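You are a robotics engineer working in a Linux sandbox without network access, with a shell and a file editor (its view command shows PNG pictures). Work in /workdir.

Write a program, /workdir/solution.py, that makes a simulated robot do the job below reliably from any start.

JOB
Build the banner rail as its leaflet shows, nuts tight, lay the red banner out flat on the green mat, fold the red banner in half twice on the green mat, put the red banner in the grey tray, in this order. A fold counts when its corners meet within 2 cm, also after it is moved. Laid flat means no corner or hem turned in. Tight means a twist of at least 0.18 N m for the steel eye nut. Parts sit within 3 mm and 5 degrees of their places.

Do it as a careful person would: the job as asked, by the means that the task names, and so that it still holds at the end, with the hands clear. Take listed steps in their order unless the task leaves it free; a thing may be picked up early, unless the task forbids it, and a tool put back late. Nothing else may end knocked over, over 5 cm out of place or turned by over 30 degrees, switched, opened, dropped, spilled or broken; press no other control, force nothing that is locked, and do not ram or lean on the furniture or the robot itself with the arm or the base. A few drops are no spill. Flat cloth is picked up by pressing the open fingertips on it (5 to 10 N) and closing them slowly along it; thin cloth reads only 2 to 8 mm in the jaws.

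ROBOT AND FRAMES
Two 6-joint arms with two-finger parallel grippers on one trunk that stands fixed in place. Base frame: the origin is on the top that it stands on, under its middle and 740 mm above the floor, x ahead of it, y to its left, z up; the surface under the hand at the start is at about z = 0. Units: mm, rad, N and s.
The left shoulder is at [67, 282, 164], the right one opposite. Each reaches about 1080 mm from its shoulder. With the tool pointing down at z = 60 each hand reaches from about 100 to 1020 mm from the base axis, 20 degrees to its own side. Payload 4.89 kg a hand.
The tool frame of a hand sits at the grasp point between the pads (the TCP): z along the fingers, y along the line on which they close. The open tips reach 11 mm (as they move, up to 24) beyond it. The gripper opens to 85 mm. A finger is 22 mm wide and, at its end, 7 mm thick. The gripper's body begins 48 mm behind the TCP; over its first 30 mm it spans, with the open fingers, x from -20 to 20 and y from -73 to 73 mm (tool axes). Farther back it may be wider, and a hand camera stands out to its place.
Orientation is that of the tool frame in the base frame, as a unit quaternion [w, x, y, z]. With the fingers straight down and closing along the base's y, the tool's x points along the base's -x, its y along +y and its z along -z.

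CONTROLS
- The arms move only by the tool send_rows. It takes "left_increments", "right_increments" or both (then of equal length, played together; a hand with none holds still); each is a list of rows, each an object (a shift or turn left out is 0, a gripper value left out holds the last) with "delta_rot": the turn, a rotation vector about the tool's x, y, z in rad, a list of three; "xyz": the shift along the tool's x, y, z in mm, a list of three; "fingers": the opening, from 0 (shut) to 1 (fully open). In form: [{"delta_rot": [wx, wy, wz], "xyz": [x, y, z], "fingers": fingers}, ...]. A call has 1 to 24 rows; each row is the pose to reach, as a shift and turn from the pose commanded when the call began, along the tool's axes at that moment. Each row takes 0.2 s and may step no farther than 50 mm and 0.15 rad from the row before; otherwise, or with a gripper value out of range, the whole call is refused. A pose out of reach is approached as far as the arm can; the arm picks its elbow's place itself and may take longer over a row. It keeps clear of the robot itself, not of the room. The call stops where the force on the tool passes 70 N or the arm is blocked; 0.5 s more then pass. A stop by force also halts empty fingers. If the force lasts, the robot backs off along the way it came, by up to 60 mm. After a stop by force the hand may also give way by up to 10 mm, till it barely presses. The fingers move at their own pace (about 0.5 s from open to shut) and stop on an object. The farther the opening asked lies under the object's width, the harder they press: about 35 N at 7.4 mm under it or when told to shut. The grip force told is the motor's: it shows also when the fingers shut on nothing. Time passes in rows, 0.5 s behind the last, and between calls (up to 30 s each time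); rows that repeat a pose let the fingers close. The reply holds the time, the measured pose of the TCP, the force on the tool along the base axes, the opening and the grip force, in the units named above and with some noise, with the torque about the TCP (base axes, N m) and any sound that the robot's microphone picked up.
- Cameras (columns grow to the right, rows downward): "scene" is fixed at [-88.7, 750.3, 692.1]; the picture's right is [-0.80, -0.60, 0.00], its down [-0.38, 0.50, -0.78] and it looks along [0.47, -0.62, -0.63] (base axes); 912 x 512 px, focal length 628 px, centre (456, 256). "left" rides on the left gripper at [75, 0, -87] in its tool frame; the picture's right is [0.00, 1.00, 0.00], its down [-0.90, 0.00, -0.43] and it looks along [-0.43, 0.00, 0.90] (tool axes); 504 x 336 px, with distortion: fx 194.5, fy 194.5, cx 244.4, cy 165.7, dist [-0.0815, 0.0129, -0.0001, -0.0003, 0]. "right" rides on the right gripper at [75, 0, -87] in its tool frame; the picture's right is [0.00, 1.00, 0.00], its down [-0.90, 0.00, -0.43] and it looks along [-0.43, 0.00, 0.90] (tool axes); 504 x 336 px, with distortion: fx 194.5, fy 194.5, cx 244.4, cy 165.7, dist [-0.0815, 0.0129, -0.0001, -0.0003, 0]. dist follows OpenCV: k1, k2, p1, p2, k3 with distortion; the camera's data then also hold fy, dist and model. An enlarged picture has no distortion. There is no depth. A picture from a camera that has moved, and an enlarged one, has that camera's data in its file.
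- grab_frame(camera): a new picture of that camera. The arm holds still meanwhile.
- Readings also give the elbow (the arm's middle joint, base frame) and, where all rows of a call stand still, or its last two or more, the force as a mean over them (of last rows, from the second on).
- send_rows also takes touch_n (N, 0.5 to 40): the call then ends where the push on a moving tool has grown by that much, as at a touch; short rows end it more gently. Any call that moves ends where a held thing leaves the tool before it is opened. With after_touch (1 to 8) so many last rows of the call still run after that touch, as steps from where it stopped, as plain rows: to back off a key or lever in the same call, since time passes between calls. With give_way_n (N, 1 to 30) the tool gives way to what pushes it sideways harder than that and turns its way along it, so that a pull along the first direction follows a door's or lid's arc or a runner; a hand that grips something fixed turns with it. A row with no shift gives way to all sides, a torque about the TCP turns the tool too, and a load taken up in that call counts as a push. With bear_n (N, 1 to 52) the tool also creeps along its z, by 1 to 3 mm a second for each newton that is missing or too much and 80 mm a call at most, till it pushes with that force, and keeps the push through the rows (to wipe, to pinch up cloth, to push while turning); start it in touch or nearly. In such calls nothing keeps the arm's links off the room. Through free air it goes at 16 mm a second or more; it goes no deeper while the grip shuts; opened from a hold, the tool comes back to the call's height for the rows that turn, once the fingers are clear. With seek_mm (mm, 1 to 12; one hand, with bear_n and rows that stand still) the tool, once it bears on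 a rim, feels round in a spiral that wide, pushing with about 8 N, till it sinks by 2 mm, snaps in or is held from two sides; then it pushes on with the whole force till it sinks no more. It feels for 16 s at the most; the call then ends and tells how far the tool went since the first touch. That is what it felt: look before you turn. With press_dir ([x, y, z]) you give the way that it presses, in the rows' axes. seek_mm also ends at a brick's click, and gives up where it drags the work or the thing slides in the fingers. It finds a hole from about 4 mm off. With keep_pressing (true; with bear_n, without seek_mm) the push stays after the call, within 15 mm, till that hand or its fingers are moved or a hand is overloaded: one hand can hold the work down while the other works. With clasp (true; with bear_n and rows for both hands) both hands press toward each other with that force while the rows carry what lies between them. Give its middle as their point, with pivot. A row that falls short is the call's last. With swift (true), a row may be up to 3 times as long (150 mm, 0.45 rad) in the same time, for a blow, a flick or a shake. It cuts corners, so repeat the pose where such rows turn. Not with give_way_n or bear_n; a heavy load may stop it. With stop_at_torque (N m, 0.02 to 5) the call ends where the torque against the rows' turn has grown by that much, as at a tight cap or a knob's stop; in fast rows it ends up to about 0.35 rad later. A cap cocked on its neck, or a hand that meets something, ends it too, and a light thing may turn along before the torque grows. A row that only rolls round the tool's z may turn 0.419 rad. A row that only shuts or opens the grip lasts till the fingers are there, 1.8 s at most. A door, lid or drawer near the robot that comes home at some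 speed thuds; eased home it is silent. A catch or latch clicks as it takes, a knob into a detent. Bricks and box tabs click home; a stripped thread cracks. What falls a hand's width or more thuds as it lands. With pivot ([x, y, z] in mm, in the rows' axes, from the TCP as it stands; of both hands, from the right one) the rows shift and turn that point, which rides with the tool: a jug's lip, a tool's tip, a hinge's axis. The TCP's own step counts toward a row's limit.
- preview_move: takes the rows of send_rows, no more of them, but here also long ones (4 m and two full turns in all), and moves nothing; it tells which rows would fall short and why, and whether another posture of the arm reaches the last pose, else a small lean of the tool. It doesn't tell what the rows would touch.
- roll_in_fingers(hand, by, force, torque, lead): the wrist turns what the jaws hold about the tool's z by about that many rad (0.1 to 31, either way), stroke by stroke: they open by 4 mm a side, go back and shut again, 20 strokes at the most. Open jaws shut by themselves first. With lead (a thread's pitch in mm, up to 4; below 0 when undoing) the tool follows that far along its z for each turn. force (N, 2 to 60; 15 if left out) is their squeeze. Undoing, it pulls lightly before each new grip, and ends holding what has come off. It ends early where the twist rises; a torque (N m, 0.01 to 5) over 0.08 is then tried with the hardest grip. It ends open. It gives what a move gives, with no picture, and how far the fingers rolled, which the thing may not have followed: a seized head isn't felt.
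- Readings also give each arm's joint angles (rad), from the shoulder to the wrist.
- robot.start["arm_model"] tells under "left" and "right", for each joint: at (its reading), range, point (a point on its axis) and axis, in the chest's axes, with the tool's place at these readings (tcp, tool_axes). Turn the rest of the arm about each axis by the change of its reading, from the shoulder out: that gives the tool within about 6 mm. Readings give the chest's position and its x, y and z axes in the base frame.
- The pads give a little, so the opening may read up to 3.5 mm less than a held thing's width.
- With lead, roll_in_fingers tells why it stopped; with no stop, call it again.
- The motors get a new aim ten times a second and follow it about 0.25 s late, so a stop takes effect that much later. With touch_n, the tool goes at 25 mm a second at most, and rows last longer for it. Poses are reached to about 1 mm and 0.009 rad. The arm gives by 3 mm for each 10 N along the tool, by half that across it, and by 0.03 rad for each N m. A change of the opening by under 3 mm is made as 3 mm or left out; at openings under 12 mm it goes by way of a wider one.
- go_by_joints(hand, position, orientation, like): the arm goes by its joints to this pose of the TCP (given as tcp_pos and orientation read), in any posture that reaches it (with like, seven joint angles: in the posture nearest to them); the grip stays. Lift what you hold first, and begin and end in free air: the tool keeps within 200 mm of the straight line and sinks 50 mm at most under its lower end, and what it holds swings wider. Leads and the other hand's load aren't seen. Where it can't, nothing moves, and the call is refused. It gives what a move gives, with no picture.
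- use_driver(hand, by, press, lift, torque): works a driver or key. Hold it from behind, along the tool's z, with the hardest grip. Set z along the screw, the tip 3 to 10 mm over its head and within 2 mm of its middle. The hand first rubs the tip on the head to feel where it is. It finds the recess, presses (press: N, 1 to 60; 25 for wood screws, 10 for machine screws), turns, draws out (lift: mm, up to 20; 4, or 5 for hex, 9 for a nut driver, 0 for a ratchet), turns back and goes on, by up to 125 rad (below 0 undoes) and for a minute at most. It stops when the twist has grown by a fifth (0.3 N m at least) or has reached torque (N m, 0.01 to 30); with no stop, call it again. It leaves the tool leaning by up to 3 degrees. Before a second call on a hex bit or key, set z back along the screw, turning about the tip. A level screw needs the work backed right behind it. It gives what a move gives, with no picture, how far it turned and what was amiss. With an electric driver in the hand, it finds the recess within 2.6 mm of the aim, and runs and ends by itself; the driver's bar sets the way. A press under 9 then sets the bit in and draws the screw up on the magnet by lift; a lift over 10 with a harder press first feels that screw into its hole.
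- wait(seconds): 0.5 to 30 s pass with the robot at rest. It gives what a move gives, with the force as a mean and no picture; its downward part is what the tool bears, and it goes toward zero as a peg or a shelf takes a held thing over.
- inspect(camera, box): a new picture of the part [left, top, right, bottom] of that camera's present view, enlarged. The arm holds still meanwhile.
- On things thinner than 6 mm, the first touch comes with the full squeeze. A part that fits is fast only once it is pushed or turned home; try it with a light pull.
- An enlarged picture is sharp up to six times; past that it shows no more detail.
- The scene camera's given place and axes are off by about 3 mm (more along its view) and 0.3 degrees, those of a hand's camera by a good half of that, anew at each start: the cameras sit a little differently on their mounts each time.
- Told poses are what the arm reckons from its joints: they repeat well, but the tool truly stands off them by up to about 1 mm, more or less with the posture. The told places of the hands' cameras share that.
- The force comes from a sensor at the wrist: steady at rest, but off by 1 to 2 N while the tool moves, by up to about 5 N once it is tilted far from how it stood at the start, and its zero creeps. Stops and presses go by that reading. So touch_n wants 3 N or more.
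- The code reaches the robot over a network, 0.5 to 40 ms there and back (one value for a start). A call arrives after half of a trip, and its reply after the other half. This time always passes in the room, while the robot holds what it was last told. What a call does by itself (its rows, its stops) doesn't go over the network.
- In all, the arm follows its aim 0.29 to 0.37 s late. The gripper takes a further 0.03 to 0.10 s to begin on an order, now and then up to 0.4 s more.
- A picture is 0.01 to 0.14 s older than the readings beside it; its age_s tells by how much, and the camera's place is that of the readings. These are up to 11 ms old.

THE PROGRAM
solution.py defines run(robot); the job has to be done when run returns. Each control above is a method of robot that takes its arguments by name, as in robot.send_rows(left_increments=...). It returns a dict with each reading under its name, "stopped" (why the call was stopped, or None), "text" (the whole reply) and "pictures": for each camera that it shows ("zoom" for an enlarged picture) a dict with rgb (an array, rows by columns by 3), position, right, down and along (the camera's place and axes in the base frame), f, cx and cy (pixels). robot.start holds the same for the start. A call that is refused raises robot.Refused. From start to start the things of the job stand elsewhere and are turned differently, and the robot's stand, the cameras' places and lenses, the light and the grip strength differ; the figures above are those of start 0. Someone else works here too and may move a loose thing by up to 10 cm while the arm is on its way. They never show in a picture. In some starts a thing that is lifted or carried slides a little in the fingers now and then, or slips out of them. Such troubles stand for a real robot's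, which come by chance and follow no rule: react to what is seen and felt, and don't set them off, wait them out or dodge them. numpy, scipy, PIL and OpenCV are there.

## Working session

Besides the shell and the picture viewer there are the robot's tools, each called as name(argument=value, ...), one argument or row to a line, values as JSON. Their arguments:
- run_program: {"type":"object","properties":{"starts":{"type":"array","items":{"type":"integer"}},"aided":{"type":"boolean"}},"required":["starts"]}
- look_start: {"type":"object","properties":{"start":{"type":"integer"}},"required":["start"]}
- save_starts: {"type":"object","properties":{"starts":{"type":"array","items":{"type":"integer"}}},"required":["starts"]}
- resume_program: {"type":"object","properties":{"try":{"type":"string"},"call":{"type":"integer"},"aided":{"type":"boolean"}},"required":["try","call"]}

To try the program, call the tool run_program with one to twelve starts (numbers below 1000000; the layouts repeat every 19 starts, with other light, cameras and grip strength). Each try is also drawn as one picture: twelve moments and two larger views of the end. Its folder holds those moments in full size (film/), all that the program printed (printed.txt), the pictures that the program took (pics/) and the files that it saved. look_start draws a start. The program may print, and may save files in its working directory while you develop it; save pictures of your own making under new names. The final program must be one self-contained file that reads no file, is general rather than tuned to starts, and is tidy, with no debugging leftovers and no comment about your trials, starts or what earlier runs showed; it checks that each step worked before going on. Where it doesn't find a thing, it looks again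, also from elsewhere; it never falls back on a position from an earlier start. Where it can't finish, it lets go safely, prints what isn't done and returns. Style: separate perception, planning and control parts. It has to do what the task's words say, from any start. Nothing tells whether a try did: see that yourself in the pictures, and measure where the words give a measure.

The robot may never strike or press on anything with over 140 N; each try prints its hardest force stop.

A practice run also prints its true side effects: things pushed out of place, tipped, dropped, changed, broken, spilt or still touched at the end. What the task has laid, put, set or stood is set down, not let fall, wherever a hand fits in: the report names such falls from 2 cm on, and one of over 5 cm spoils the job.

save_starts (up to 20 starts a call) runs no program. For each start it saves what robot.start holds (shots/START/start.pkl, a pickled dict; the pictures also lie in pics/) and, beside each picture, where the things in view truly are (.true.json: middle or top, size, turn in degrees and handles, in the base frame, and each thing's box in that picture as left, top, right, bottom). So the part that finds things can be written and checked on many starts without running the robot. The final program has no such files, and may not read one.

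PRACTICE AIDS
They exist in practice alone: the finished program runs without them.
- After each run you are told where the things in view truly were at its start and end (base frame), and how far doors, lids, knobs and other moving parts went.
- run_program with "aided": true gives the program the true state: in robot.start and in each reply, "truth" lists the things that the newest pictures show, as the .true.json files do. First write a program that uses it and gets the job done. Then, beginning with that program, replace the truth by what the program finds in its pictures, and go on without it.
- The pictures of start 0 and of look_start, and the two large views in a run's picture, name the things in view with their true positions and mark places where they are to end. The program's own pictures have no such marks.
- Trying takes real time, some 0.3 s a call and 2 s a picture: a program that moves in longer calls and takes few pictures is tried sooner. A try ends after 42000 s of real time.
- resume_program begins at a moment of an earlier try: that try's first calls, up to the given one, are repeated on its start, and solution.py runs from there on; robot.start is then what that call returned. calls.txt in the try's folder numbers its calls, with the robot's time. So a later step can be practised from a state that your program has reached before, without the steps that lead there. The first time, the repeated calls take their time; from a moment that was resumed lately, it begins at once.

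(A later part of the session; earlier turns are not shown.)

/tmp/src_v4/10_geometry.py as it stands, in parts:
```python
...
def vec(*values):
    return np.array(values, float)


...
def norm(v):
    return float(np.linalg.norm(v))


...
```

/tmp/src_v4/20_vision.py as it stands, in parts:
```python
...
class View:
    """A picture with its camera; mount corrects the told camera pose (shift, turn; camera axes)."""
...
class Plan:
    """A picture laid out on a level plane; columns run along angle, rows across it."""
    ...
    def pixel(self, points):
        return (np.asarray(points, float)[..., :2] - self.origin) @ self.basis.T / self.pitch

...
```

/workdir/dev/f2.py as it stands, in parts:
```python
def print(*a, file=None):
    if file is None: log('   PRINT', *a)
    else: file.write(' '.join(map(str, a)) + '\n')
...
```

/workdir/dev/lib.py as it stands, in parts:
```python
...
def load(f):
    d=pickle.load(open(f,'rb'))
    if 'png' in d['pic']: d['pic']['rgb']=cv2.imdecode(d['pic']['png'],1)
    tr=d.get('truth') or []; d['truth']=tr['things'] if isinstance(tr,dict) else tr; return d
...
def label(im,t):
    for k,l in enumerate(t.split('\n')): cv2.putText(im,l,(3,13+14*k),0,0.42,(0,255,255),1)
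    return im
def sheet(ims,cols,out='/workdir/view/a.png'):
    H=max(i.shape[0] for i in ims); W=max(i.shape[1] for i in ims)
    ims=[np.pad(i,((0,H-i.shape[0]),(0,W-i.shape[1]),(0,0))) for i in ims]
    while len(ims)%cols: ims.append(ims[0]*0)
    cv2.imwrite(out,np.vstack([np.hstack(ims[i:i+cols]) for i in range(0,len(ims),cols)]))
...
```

View /workdir/runs/037_start126/film.png

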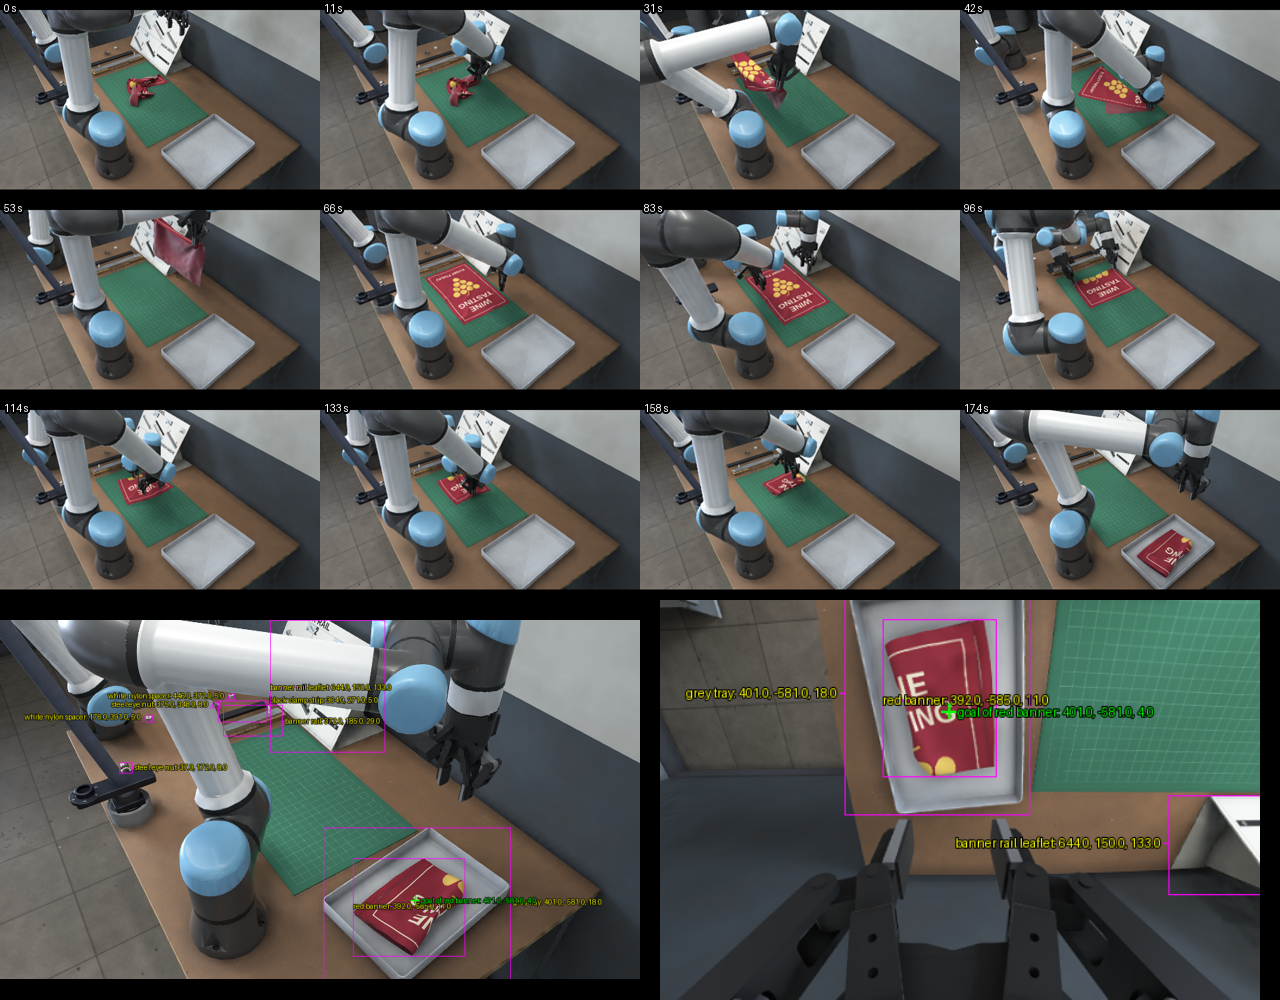

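```bash
cd /workdir && sed -n 1,60p src/24_find.py; cat dev/tc1.py | head -20; cat dev/lib.py; ls shots; python - <<'EOF'
import json,glob
for s in range(19):
    try:
        d=json.load(open(glob.glob('/workdir/shots/%d/pics/000_scene.json'%s)[0]))
        t=json.load(open(glob.glob('/workdir/shots/%d/pics/000_scene.true.json'%s)[0]))
        t=t['things'] if isinstance(t,dict) else t
        print(s,[round(v) for v in d['position']],[(x['name'].split()[-1],[round(v) for v in x.get('centre',x.get('top'))][:2],x.get('yaw')) for x in t if x['name'].split()[-1] in('mat','tray')])
    except Exception as e: print(s,e)
EOF
```

```text
class Box:
    """A level rectangle: centre, heading of its long side and size."""

    def __init__(self, xy, angle, size):
        self.xy, self.angle, self.size = np.asarray(xy, float), angle, np.asarray(size, float)
        self.basis = np.array([direction(angle), across(direction(angle))])

    def point(self, along, side=0.0):
        return self.xy + vec(along, side) @ self.basis

    def local(self, points):
        return (np.asarray(points, float)[..., :2] - self.xy) @ self.basis.T

    def outside(self, points):
        """How far the points lie outside; below 0 within."""
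        return (np.abs(self.local(points)) - self.size / 2).max(-1)


def box_round(plan, mask):
    (x, y), size, degrees = cv2.minAreaRect(np.argwhere(mask)[:, ::-1].astype(np.float32))
    angle = heading(plan.basis[0]) + math.radians(degrees) + (math.pi / 2 if size[0] < size[1] else 0)
    return Box(plan.point((x, y)), wrap(angle, math.pi), (vec(max(size), min(size)) + 1) * plan.pitch)


def find_mat(views):
    plans = [Plan(view, vec(380, 0), vec(450, 700), MAT_TOP, 2.0) for view in views]
    green = np.any([plan.seen & (plan.colours()[0] < -0.4) for plan in plans], 0)
    green = largest(morph(morph(green, cv2.MORPH_CLOSE, 2), cv2.MORPH_OPEN, 3))
    if green.any():
        box = box_round(plans[0], green)
        if np.abs(box.size - MAT_SIZE).max() < 25:
            return Box(box.xy, wrap(box.angle - math.pi / 2, math.pi) + math.pi / 2, MAT_SIZE)
    return None


def find_leaflet(view, mat):
    """The ground under the leaflet's stand, which rises from the box's near side; None if unseen."""
    plan = Plan(view, mat.xy + vec(250, 250), vec(200, 400), 0.0, 2.0)
    hues, grey, light = plan.colours()
    paper = morph(plan.seen & (grey > 0.5) & (light > 0.2) & (np.abs(hues) < 0.3), cv2.MORPH_CLOSE, 4)
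    paper = largest(morph(paper, cv2.MORPH_OPEN, 11))
    rows = np.flatnonzero(paper.any(1))
    if len(rows) < 60:
        return None
    front = plan.point(np.c_[paper.argmax(1)[rows], rows])
    front = front[front[:, 0] < np.percentile(front[:, 0], 30) + 15]
    dx, dy, x, y = cv2.fitLine(front.astype(np.float32), cv2.DIST_L1, 0, 0.01, 0.01).ravel()
    edge = Box((x, y), wrap(math.atan2(dy, dx) - math.pi / 2, math.pi) + math.pi / 2, (0, 0))
    span = edge.local(front)[:, 0]
    return Box(edge.point((span.max() + span.min()) / 2, -LEAFLET_DEPTH / 2), edge.angle,
               (np.ptp(span) + 20, LEAFLET_DEPTH))


def find_bar(views, z, size, bright):
    """The best match for a long grey bar, bright or dark, whose top lies at this height."""
    pitch, total, count = 2.5, 0.0, 0.0
    for view in views:
        plan = Plan(view, vec(330, 150), 560, z, pitch)
exec(open('/workdir/dev/lib.py').read())
def matof(d):
    t=tru(d,'green mat')[0]; return Box(t['top'][:2],math.pi/2,MAT_SIZE)
def paint(c,d=None,k=0.7):
    im=c.plan.rgb[:,:,::-1].copy(); P=lambda p:tuple(int(round(v)) for v in c.plan.pixel(p))
    for p in c.outline: cv2.circle(im,P(p),0,(255,255,0),-1)
    for t in c.tips():
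        k=cornerness(t); cv2.circle(im,P(t.xy),5,(0,255,0) if k>2 else (0,255,255) if k>1 else (255,0,255),2)
    if d and tru(d,'red banner'):
        for q in tru(d,'red banner')[0]['own_corners']: cv2.drawMarker(im,P(np.array(q[:2])),(0,0,0),cv2.MARKER_CROSS,10,2)
    return im
def upright(im,k=0.8): return cv2.resize(np.ascontiguousarray(im.transpose(1,0,2)[::-1,::-1]),None,fx=k,fy=k,interpolation=cv2.INTER_AREA)
if __name__=='__main__':
    ims=[]
    for f in sys.argv[2:]:
        d=load(f); mat=matof(d); t0=time.time(); c=find_cloth(view_of(d),mat,mat.xy,vec(200,340))
        if c: ims.append(label(upright(paint(c,d)),f.split('/')[-2][:3]+f.split('start')[1][:-4]+' %.2f %s'%(c.area/BANNER_SIZE.prod(),'cut' if c.cut_off else '')))
    print(time.time()-t0); sheet(ims,int(sys.argv[1]))
import glob,pickle,sys,os,time,json
src=''.join(open(f).read() for f in sorted(glob.glob('/workdir/src/*.py')))
exec(compile(src,'src','exec'),globals())
def load(f):
    d=pickle.load(open(f,'rb'))
    if 'png' in d['pic']: d['pic']['rgb']=cv2.imdecode(d['pic']['png'],1)
    tr=d.get('truth') or []; d['truth']=tr['things'] if isinstance(tr,dict) else tr; return d
def tru(d,name): return [t for t in d['truth'] if name in t['name']]
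def draw(view,edges,im=None,col=(0,255,0)):
    im=cv2.resize(view.rgb[:,:,::-1],None,fx=2,fy=2,interpolation=cv2.INTER_CUBIC) if im is None else im
    for p in view.project(edges[:,:3]): cv2.circle(im,tuple(int(round(v*2+0.5)) for v in p),1,col,-1)
    return im
def crop(view,im,P,half,size=260):
    c=view.project(P)*2; w=half*view.scale(P)*2
    return cv2.warpAffine(im,np.array([[size/2/w,0,size/2-c[0]*size/2/w],[0,size/2/w,size/2-c[1]*size/2/w]]),(size,size))
def label(im,t):
    for k,l in enumerate(t.split('\n')): cv2.putText(im,l,(3,13+14*k),0,0.42,(0,255,255),1)
    return im
def sheet(ims,cols,out='/workdir/view/a.png'):
    H=max(i.shape[0] for i in ims); W=max(i.shape[1] for i in ims)
    ims=[np.pad(i,((0,H-i.shape[0]),(0,W-i.shape[1]),(0,0))) for i in ims]
    while len(ims)%cols: ims.append(ims[0]*0)
    cv2.imwrite(out,np.vstack([np.hstack(ims[i:i+cols]) for i in range(0,len(ims),cols)]))
np.set_printoptions(precision=2,suppress=True,linewidth=160)
def alltruth(R):
    T={}
    for f in sorted(glob.glob(R+'/*.pkl')):
        for t in load(f)['truth']: T[(t['name'],tuple(t.get('centre',t.get('top'))))]=t
    return {'truth':list(T.values())}
def rail_of(d): return np.array([t for t in d['truth'] if t['name']=='banner rail'][0]['centre'])
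def view_of(d): return View(d['pic'],d['mount'] if d.get('mount') is not None else np.zeros(6))
0
1
10
11
12
13
14
15
16
17
18
2
3
31
32
36
4
5
50
51
55
6
69
7
70
74
8
88
89
9
93
0 [-89, 750, 692] [('mat', [372, -100], -90.0), ('tray', [327, -535], -103.0)]
1 [-57, -134, 1231] [('mat', [372, -100], -90.0), ('tray', [387, -535], -96.0)]
2 [-33, 939, 466] [('mat', [372, -100], -90.0), ('tray', [452, -519], -91.0)]
3 [-266, 1108, 690] [('tray', [424, -590], -95.0)]
4 [-99, -18, 844] [('mat', [322, -150], -90.0), ('tray', [346, -604], -77.0)]
5 [-556, -1912, 1361] [('mat', [372, -100], -90.0), ('tray', [332, -533], -93.0)]
6 [-98, -18, 845] [('mat', [372, -50], -90.0)]
7 [-155, 1491, 786] [('mat', [372, -100], -90.0), ('tray', [389, -511], -88.0)]
8 [-98, -5, 843] [('mat', [322, -150], -90.0), ('tray', [380, -557], -87.0)]
9 [-18, -173, 1167] [('mat', [372, -100], -90.0), ('tray', [382, -515], -91.0)]
10 [-105, -22, 840] [('mat', [372, -100], -90.0), ('tray', [331, -548], -96.0)]
11 [-496, 765, 948] [('mat', [372, -100], -90.0), ('tray', [443, -546], -91.0)]
12 [-67, -68, 1250] [('mat', [372, -150], -90.0), ('tray', [401, -581], -84.0)]
13 [-544, -812, 762] [('mat', [322, -150], -90.0), ('tray', [319, -582], -82.0)]
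14 [-925, 1412, 1454] [('mat', [322, -150], -90.0), ('tray', [358, -594], -96.0)]
15 [-40, 84, 1229] [('mat', [372, -100], -90.0), ('tray', [465, -526], -78.0)]
16 [-824, -1761, 1309] [('mat', [372, -100], -90.0), ('tray', [461, -539], -93.0)]
17 [-228, 1004, 964] [('mat', [372, -100], -90.0), ('tray', [475, -522], -70.0)]
18 [-270, 1002, 858] [('mat', [372, -100], -90.0), ('tray', [329, -503], -95.0)]
```

```bash
cd /workdir && grep -n "LEAFLET_" src/24_find.py src/22_shapes.py | head -3; python - <<'EOF'
exec(open('/workdir/dev/lib.py').read())
ims=[]
for s in (1,12,4,15,5,13):
    st=pickle.load(open('/workdir/shots/%d/start.pkl'%s,'rb'))
    v=View(st['pictures']['scene'],np.zeros(6))
    p=Plan(v,vec(380,-50),vec(520,760),0.0,3.2); im=p.rgb[:,:,::-1].copy()
    for x in range(0,901,100):
        for y in range(-700,701,100):
            cv2.drawMarker(im,tuple(int(round(q)) for q in p.pixel(vec(x,y))),(0,255,255) if x%500==0 and y%500==0 else (255,255,0),cv2.MARKER_CROSS,5,1)
    ims.append(label(np.ascontiguousarray(im.transpose(1,0,2)[::-1,::-1]),str(s)))
sheet(ims,3)
EOF
```

```text
src/24_find.py:52:    return Box(edge.point((span.max() + span.min()) / 2, -LEAFLET_DEPTH / 2), edge.angle,
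src/24_find.py:53:               (np.ptp(span) + 20, LEAFLET_DEPTH))
src/22_shapes.py:7:LEAFLET_DEPTH, LEAFLET_SLOPE = 195.0, 1.38
```

View /workdir/view/a.png

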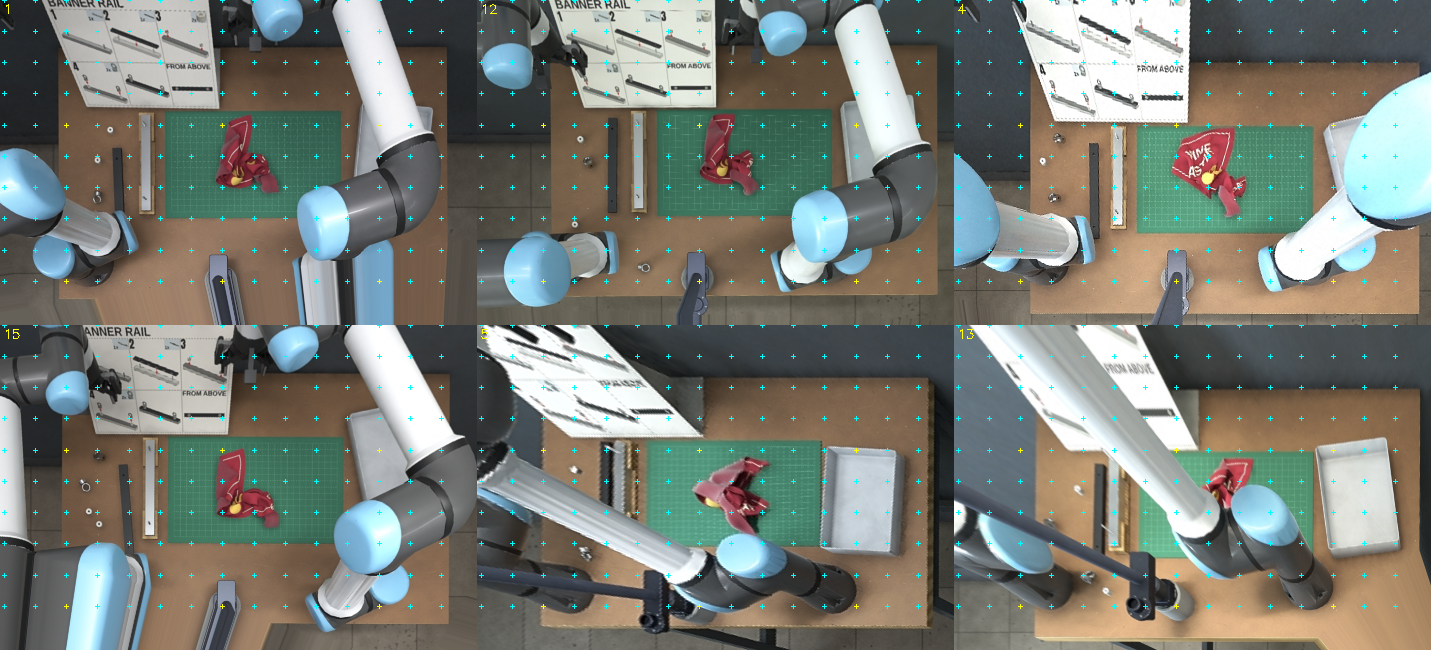

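```bash
cd /workdir
for s in 115 117 127 128 134 131 145 146; do echo "== $s"; grep -E "= sheet|C survey|= (STR|WIP|SCR|FLAT|HEM)|slide [lr]\(" runs/037_start$s/log.txt | awk '/FLAT/{print; exit} {print}' | tail -n 17 | grep -v slide | cut -c1-150 | sed 's/\.[0-9]\([,)]\)/\1/g'; done | head -120
```

```text
== 115
   = sheet sides (441,273,419,279) gaps (2,7,1,1) dents (8,16,5,3) skew 21 (521,180) (249,151) (255,-268) (534,-
   = WIP
   C survey (485,205,1) (232,177,4) (248,-253,4) (520,-229,4) open 0.99 top 14.0
   = sheet sides (442,278,434,274) gaps (3,5,2,1) dents (5,16,10,2) skew 15 (490,211) (213,178) (247,-254) (520,
   = STR
   C survey (492,187,4) (227,153,4) (269,-280,4) (544,-247,4) open 1.0 top 12.0
   = sheet sides (441,277,438,279) gaps (2,1,2,2) dents (4,5,4,1) skew 9 (496,191) (221,153) (269,-281) (545,-24
   = STR
   C survey (496,184,4) (228,152,4) (271,-280,4) (546,-249,4) open 1.0 top 11.0
   = sheet sides (439,279,438,279) gaps (3,1,2,3) dents (3,4,3,1) skew 5 (500,186) (223,153) (269,-282) (547,-25
   = STR
   C survey (476,183,4) (206,152,4) (244,-278,4) (521,-253,4) open 1.0 top 11.0
   = sheet sides (441,279,435,277) gaps (2,0,1,2) dents (4,4,7,1) skew 8 (481,186) (203,151) (246,-281) (522,-25
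   = FLAT
== 117
   C survey (415,160,1) (145,113,1) (242,-310,4) (508,-243,1) open 1.0 top 20.0
   = sheet sides (421,278,439,274) gaps (4,7,2,2) dents (5,6,3,2) skew 6 (417,168) (144,116) (246,-310) (512,-24
   = STR
   C survey (401,160,1) (132,109,1) (224,-314,4) (493,-251,4) open 1.0 top 16.0
   = sheet sides (427,274,436,275) gaps (5,4,2,2) dents (3,5,5,2) skew 0 (403,166) (135,111) (229,-314) (497,-25
   = STR
   C survey (397,160,1) (128,108,1) (219,-315,4) (488,-252,4) open 1.0 top 15.0
   = sheet sides (427,276,435,274) gaps (4,4,2,2) dents (3,5,5,2) skew 0 (400,166) (129,110) (225,-314) (492,-25
   = HEM+1
   C survey (282,132,4) (451,116,7) (451,-301,4) (275,-303,6) open 0.8 top 23.0
   = sheet sides (418,226,431,225) gaps (0,2,0,0) dents (11,3,11,5) skew 2 (499,122) (272,130) (268,-300) (493,-
   C survey (279,128,4) (448,114,7) (448,-303,4) (273,-303,6) open 0.8 top 23.0
   = sheet sides (419,227,424,226) gaps (0,2,0,1) dents (7,2,11,4) skew 5 (498,119) (271,127) (266,-296) (493,-2
   C survey (233,-244,7) (464,-342,4) (465,30,4) (440,87,4) open 0.59 top 48.0
   = sheet sides (439,77,444,284) gaps (4,51,2,26) dents (17,161,45,140) skew 122 (473,63) (454,138) (232,-247) (4
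== 127
   = STR
   C survey (445,138,3) (176,119,19) (188,-308,4) (443,-277,4) open 1.0 top 19.0
   = sheet sides (437,278,432,271) gaps (4,0,0,17) dents (4,2,8,2) skew 8 (453,139) (176,123) (193,-309) (464,-2
   = STR
   C survey (448,137,3) (177,118,19) (194,-312,4) (452,-279,4) open 1.0 top 19.0
   = sheet sides (435,276,435,275) gaps (4,1,0,15) dents (3,3,4,2) skew 4 (453,137) (176,122) (197,-312) (471,-2
   = STR
   C survey (432,141,2) (161,121,18) (179,-309,4) (437,-277,4) open 1.0 top 18.0
   = sheet sides (437,278,435,271) gaps (4,1,1,15) dents (3,3,7,2) skew 4 (439,141) (161,124) (185,-310) (457,-2
   = STR
   C survey (434,140,3) (163,118,18) (187,-312,4) (445,-276,4) open 1.0 top 18.0
   = sheet sides (436,278,436,274) gaps (3,1,0,15) dents (3,3,6,3) skew 3 (440,140) (162,122) (190,-312) (464,-2
   = HEM+1
== 128
   = sheet sides (414,273,434,270) gaps (2,1,4,24) dents (27,8,8,16) skew 7 (472,101) (199,104) (205,-330) (475,
   = WIP
   C survey (491,73,6) (219,37,4) (283,-395,4) (523,-340,1) open 0.97 top 25.0
   = sheet sides (422,266,436,270) gaps (1,1,4,22) dents (25,6,3,19) skew 10 (482,74) (218,37) (279,-395) (545,-
   = STR
   C survey (427,82,7) (158,31,4) (237,-398,4) (504,-343,7) open 1.0 top 11.0
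   = sheet sides (433,276,434,276) gaps (1,2,4,1) dents (6,4,1,4) skew 7 (429,84) (158,30) (237,-396) (508,-341.
   = STR
   C survey (414,122,6) (143,69,4) (223,-360,4) (489,-307,7) open 1.0 top 8.0
   = sheet sides (435,276,434,276) gaps (0,2,3,1) dents (4,4,1,4) skew 8 (416,122) (144,68) (222,-358) (493,-306
   = STR
   C survey (419,119,6) (148,69,4) (225,-359,4) (494,-310,7) open 1.0 top 10.0
   = sheet sides (434,276,433,277) gaps (0,1,4,1) dents (6,4,1,2) skew 6 (420,119) (149,67) (223,-359) (496,-308
   = FLAT
== 134
   C survey (283,-182,4) (388,-138,4) (530,-93,4) (363,-4,37) open 0.23 top 63.0
   = sheet sides (182,378,203,183) gaps (11,7,1,3) dents (58,4,80,10) skew 138 (661,-57) (292,26) (319,-175) (482.
   C survey (525,157,4) (254,142,10) (261,-283,14) (503,-241,4) open 0.97 top 17.0
   = sheet sides (434,280,425,268) gaps (2,1,1,24) dents (5,3,6,16) skew 7 (534,158) (254,141) (272,-283) (540,-
   = WIP
   C survey (545,119,3) (274,96,10) (300,-337,9) (537,-285,5) open 0.99 top 10.0
   = sheet sides (440,273,433,272) gaps (1,1,1,28) dents (11,4,4,7) skew 0 (548,120) (275,96) (309,-336) (581,-3
   = STR
   C survey (506,117,4) (233,94,11) (259,-338,9) (498,-287,4) open 1.0 top 11.0
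   = sheet sides (440,279,433,272) gaps (3,1,0,25) dents (8,2,5,8) skew 2 (513,119) (235,94) (270,-337) (542,-31
   = HEM+1
   C survey (334,186,4) (504,167,10) (510,-260,14) (341,-235,28) open 0.81 top 28.0
   = sheet sides (426,222,439,226) gaps (1,3,17,4) dents (9,3,8,15) skew 8 (554,175) (332,187) (327,-251) (554,-
   C survey (261,150,4) (358,73,4) (446,-109,4) (283,-223,4) open 0.43 top 39.0
   = sheet sides (214,330,649,198) gaps (3,215,1,1) dents (68,97,7,18) skew 158 (407,69) (266,368) (268,-281) (413
== 131
   C survey (235,-165,4) (343,-169,5) (484,-204,4) (401,-43,16) open 0.25 top 73.0
   = sheet sides (100,209,190,216) gaps (4,6,2,3) dents (87,70,47,81) skew 64 (523,-111) (341,-7) (245,-172) (461.
   C survey (524,172,4) (259,162,4) (254,-271,4) (519,-251,16) open 0.99 top 16.0
   = sheet sides (433,271,436,275) gaps (1,4,2,8) dents (4,5,6,3) skew 12 (528,170) (256,162) (259,-274) (534,-2
   = WIP
   C survey (524,172,4) (259,162,4) (254,-271,4) (527,-260,14) open 0.99 top 14.0
   = sheet sides (433,271,435,276) gaps (1,3,1,0) dents (4,6,4,2) skew 14 (529,171) (257,162) (257,-273) (533,-2
   = FLAT
== 145
   C survey (288,-198,4) (391,-157,4) (525,-120,6) (369,-22,29) open 0.23 top 65.0
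   = sheet sides (589,1022,176,439) gaps (6,4,11,6) dents (46,12,83,33) skew 585 (1319,-192) (314,-1) (295,-177) (
   C survey (521,119,4) (252,104,4) (258,-309,4) (512,-304,16) open 0.97 top 17.0
   = sheet sides (434,277,413,273) gaps (1,0,1,7) dents (10,5,11,3) skew 9 (533,120) (257,102) (260,-310) (534,-
   = WIP
   C survey (521,119,4) (252,105,4) (258,-316,4) (523,-313,13) open 0.97 top 17.0
   = sheet sides (435,275,418,275) gaps (1,1,1,2) dents (10,5,12,3) skew 15 (534,120) (259,103) (258,-314) (534,
   = STR
   C survey (521,122,4) (247,120,4) (251,-314,4) (521,-306,13) open 1.0 top 13.0
   = sheet sides (432,277,437,272) gaps (1,1,4,1) dents (8,4,4,2) skew 14 (528,124) (251,119) (252,-317) (524,-3
   = FLAT
== 146
   C survey (216,-249,4) (309,-219,4) (466,-239,4) (333,-106,39) open 0.24 top 63.0
   = sheet sides (115,111,194,288) gaps (0,7,12,17) dents (103,71,44,74) skew 23 (411,-119) (307,-81) (203,-245) (
   C survey (476,114,4) (206,110,4) (202,-322,4) (462,-299,22) open 1.0 top 22.0
   = sheet sides (434,277,435,275) gaps (6,0,2,10) dents (5,3,4,2) skew 18 (485,123) (208,114) (207,-320) (482,-
   = WIP
   C survey (486,99,4) (215,88,4) (222,-343,4) (493,-327,21) open 1.0 top 21.0
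   = sheet sides (439,279,434,276) gaps (10,1,2,0) dents (2,3,4,2) skew 14 (495,107) (216,91) (225,-342) (502,-3
   = STR
   C survey (476,102,4) (201,97,4) (205,-336,4) (476,-324,21) open 1.0 top 21.0
   = sheet sides (439,279,434,274) gaps (5,0,1,1) dents (3,3,6,1) skew 8 (485,110) (205,99) (212,-334) (487,-329
   = FLAT
```

```bash
cd /workdir && which gcc cc g++ clang; nproc; cat > dev/sim.py <<'EOF'
"""quasi-static sheet: shape of the far edge when corner H is lifted. coordinates: x ahead, y left; far-right corner at origin"""
import numpy as np,sys
from scipy.optimize import minimize
def mesh(nu,nv,flip,h=19.7):
    U,V=np.meshgrid(np.arange(nu),np.arange(nv),indexing='ij'); X=np.stack([-V*h,U*h,0*U],-1).reshape(-1,3).astype(float); I=lambda u,v:u*nv+v; T=[]
    for u in range(nu-1):
        for v in range(nv-1):
            a,b,c,d=I(u,v),I(u+1,v),I(u+1,v+1),I(u,v+1)
            T+=[(a,b,c),(a,c,d)] if flip else [(a,b,d),(b,c,d)]
    E={}
    for t in T:
        for k in range(3): E.setdefault(tuple(sorted((t[k],t[(k+1)%3]))),[]).append(t[(k+2)%3])
    return X,np.array(list(E)),np.array([k+tuple(v) for k,v in E.items() if len(v)==2]),I
def run(flip,path,Lb=26.,mu=.35,ks=60.):
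    X0,E,H,I=mesh(12,15,flip); h=19.7; L0=np.linalg.norm(X0[E[:,0]]-X0[E[:,1]],axis=1); n=len(X0)
    m=np.bincount(E.ravel(),minlength=n)/6.; kb=Lb**3/h**2*np.where(np.linalg.norm(X0[H[:,0]]-X0[H[:,1]],axis=1)>22,2,1)*.6
    G=[I(10,0),I(10,1)]; X=X0.copy(); kf=20.
    for goal,way in path:
        P=np.array([goal-way*h/2,goal+way*h/2]); Xp=X.copy(); N=np.clip(-X[:,2],0,None)*kf if X[:,2].min()<0 else m.copy()
        def f(x):
            x=x.reshape(-1,3); g=np.zeros_like(x); d=x[E[:,0]]-x[E[:,1]]; l=np.linalg.norm(d,axis=1); e=.5*ks*((l-L0)**2).sum(); t=(ks*(l-L0)/l)[:,None]*d
            a,b,c,dd=(x[H[:,k]] for k in range(4)); ed=b-a; le=np.linalg.norm(ed,axis=1); n1=np.cross(ed,c-a); n2=np.cross(dd-a,ed)
            th=np.arctan2((np.cross(n1,n2)*ed).sum(1)/le,(n1*n2).sum(1)); e+=.5*(kb*th**2).sum(); k=(kb*th)[:,None]
            g1=-le[:,None]*n1/(n1*n1).sum(1)[:,None]; g2=-le[:,None]*n2/(n2*n2).sum(1)[:,None]; w1=(((c-a)*ed).sum(1)/le**2)[:,None]; w2=(((dd-a)*ed).sum(1)/le**2)[:,None]
            idx=np.r_[E[:,0],E[:,1],H[:,2],H[:,3],H[:,0],H[:,1]]; val=np.vstack([t,-t,k*g1,k*g2,-k*((1-w1)*g1+(1-w2)*g2),-k*(w1*g1+w2*g2)])
            for j in range(3): g[:,j]=np.bincount(idx,val[:,j],n)
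            e+=(m*x[:,2]).sum(); g[:,2]+=m; p=np.minimum(x[:,2],0); e+=.5*kf*(p*p).sum(); g[:,2]+=kf*p
            s=x[:,:2]-Xp[:,:2]; r=np.sqrt((s*s).sum(1)+.04); e+=(mu*N*r).sum(); g[:,:2]+=(mu*N/r)[:,None]*s
            q=x[G]-P; e+=25*(q*q).sum(); g[G]+=50*q
            return e,g.ravel()
        X=minimize(f,X.ravel(),jac=True,method='L-BFGS-B',options=dict(maxiter=500,maxcor=20)).x.reshape(-1,3)
    return X,I
def job(a):
    flip,(gx,gy,gz)=a; g0=np.array([-10,197,0.]); g1=np.array([gx,gy,gz]); path=[]
    for s in np.linspace(0,1,17)[1:]:
        p=g0+(g1-g0)*np.array([s**1.5,s**1.5,np.sin(s*np.pi/2)]); w=np.array([-1,0,0.])+s*np.array([.5,.5,-.707]); path.append((p,w/np.linalg.norm(w)))
    X,I=run(flip,path); F=lambda p:'(%d,%d,%d)'%tuple(np.round(p))
    return '%s G%s edge '%(flip,F(g1))+' '.join(F(X[I(u,0)]) for u in (0,1,2,3,4,6,8))+'\n      in20 '+' '.join(F(X[I(u,1)]) for u in (2,3,4))+' NR '+F(X[I(0,14)])+' NL '+F(X[I(11,14)])
if __name__=='__main__':
    from multiprocessing import Pool
    Gs=[tuple(map(float,a.split(','))) for a in sys.argv[1:]]
    with Pool(4) as p: print('\n'.join(p.map(job,[(f,g) for g in Gs for f in (0,1)])))
EOF
OMP_NUM_THREADS=1 timeout 500 python dev/sim.py " -100,106,135" " -100,106,155" " -125,80,135" " -70,80,165" " -110,70,175"
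```

```text
2
0 G(-100,106,135) edge (-1,2,10) (-2,20,17) (-7,36,28) (-14,48,42) (-24,57,56) (-47,72,85) (-71,86,113)
      in20 (-22,39,17) (-28,54,29) (-36,65,43) NR (-275,0,0) NL (-274,217,0)
1 G(-100,106,135) edge (0,0,7) (-2,18,15) (-8,32,28) (-18,42,42) (-29,51,56) (-51,67,84) (-73,84,112)
      in20 (-22,37,15) (-29,50,28) (-39,60,42) NR (-274,1,0) NL (-275,217,0)
0 G(-100,106,155) edge (1,3,23) (-3,19,34) (-10,32,47) (-19,42,61) (-29,51,76) (-51,68,104) (-73,84,133)
      in20 (-23,38,34) (-31,49,48) (-41,59,62) NR (-268,4,0) NL (-269,221,2)
1 G(-100,106,155) edge (2,3,20) (-3,17,33) (-12,28,47) (-22,37,61) (-33,46,75) (-54,64,103) (-75,83,132)
      in20 (-24,36,33) (-33,46,47) (-43,56,61) NR (-267,4,0) NL (-271,220,1)
0 G(-125,80,135) edge (-4,-1,14) (-6,17,23) (-13,30,35) (-23,39,50) (-35,45,64) (-64,54,90) (-93,64,115)
      in20 (-26,36,22) (-34,48,36) (-45,56,50) NR (-276,0,0) NL (-274,217,1)
1 G(-125,80,135) edge (-2,-3,9) (-6,13,20) (-16,24,34) (-29,30,47) (-43,36,60) (-70,48,86) (-95,61,114)
      in20 (-27,33,20) (-37,42,33) (-50,48,47) NR (-276,0,0) NL (-276,217,0)
0 G(-70,80,165) edge (-2,-42,27) (-3,-27,39) (-6,-13,52) (-11,-1,67) (-18,11,82) (-33,32,111) (-49,54,141)
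      in20 (-18,-3,40) (-23,9,54) (-29,21,69) NR (-261,29,0) NL (-206,238,7)
1 G(-70,80,165) edge (3,-37,22) (1,-23,35) (-5,-10,50) (-12,1,65) (-19,11,79) (-34,33,109) (-50,54,140)
      in20 (-16,0,37) (-22,11,52) (-29,22,66) NR (-258,28,0) NL (-212,239,7)
0 G(-110,70,175) edge (-16,-34,37) (-20,-21,50) (-27,-9,65) (-35,1,79) (-45,10,94) (-65,28,123) (-85,47,152)
      in20 (-37,1,51) (-45,12,66) (-55,21,80) NR (-271,12,0) NL (-245,225,12)
1 G(-110,70,175) edge (-8,-24,32) (-15,-13,46) (-25,-3,61) (-35,5,76) (-45,14,90) (-65,31,120) (-85,48,150)
      in20 (-35,7,48) (-45,16,62) (-55,24,77) NR (-267,10,0) NL (-255,224,12)which: no gcc in (/usr/local/sbin:/usr/local/bin:/usr/sbin:/usr/bin:/sbin:/bin)
which: no cc in (/usr/local/sbin:/usr/local/bin:/usr/sbin:/usr/bin:/sbin:/bin)
which: no g++ in (/usr/local/sbin:/usr/local/bin:/usr/sbin:/usr/bin:/sbin:/bin)
which: no clang in (/usr/local/sbin:/usr/local/bin:/usr/sbin:/usr/bin:/sbin:/bin)
```

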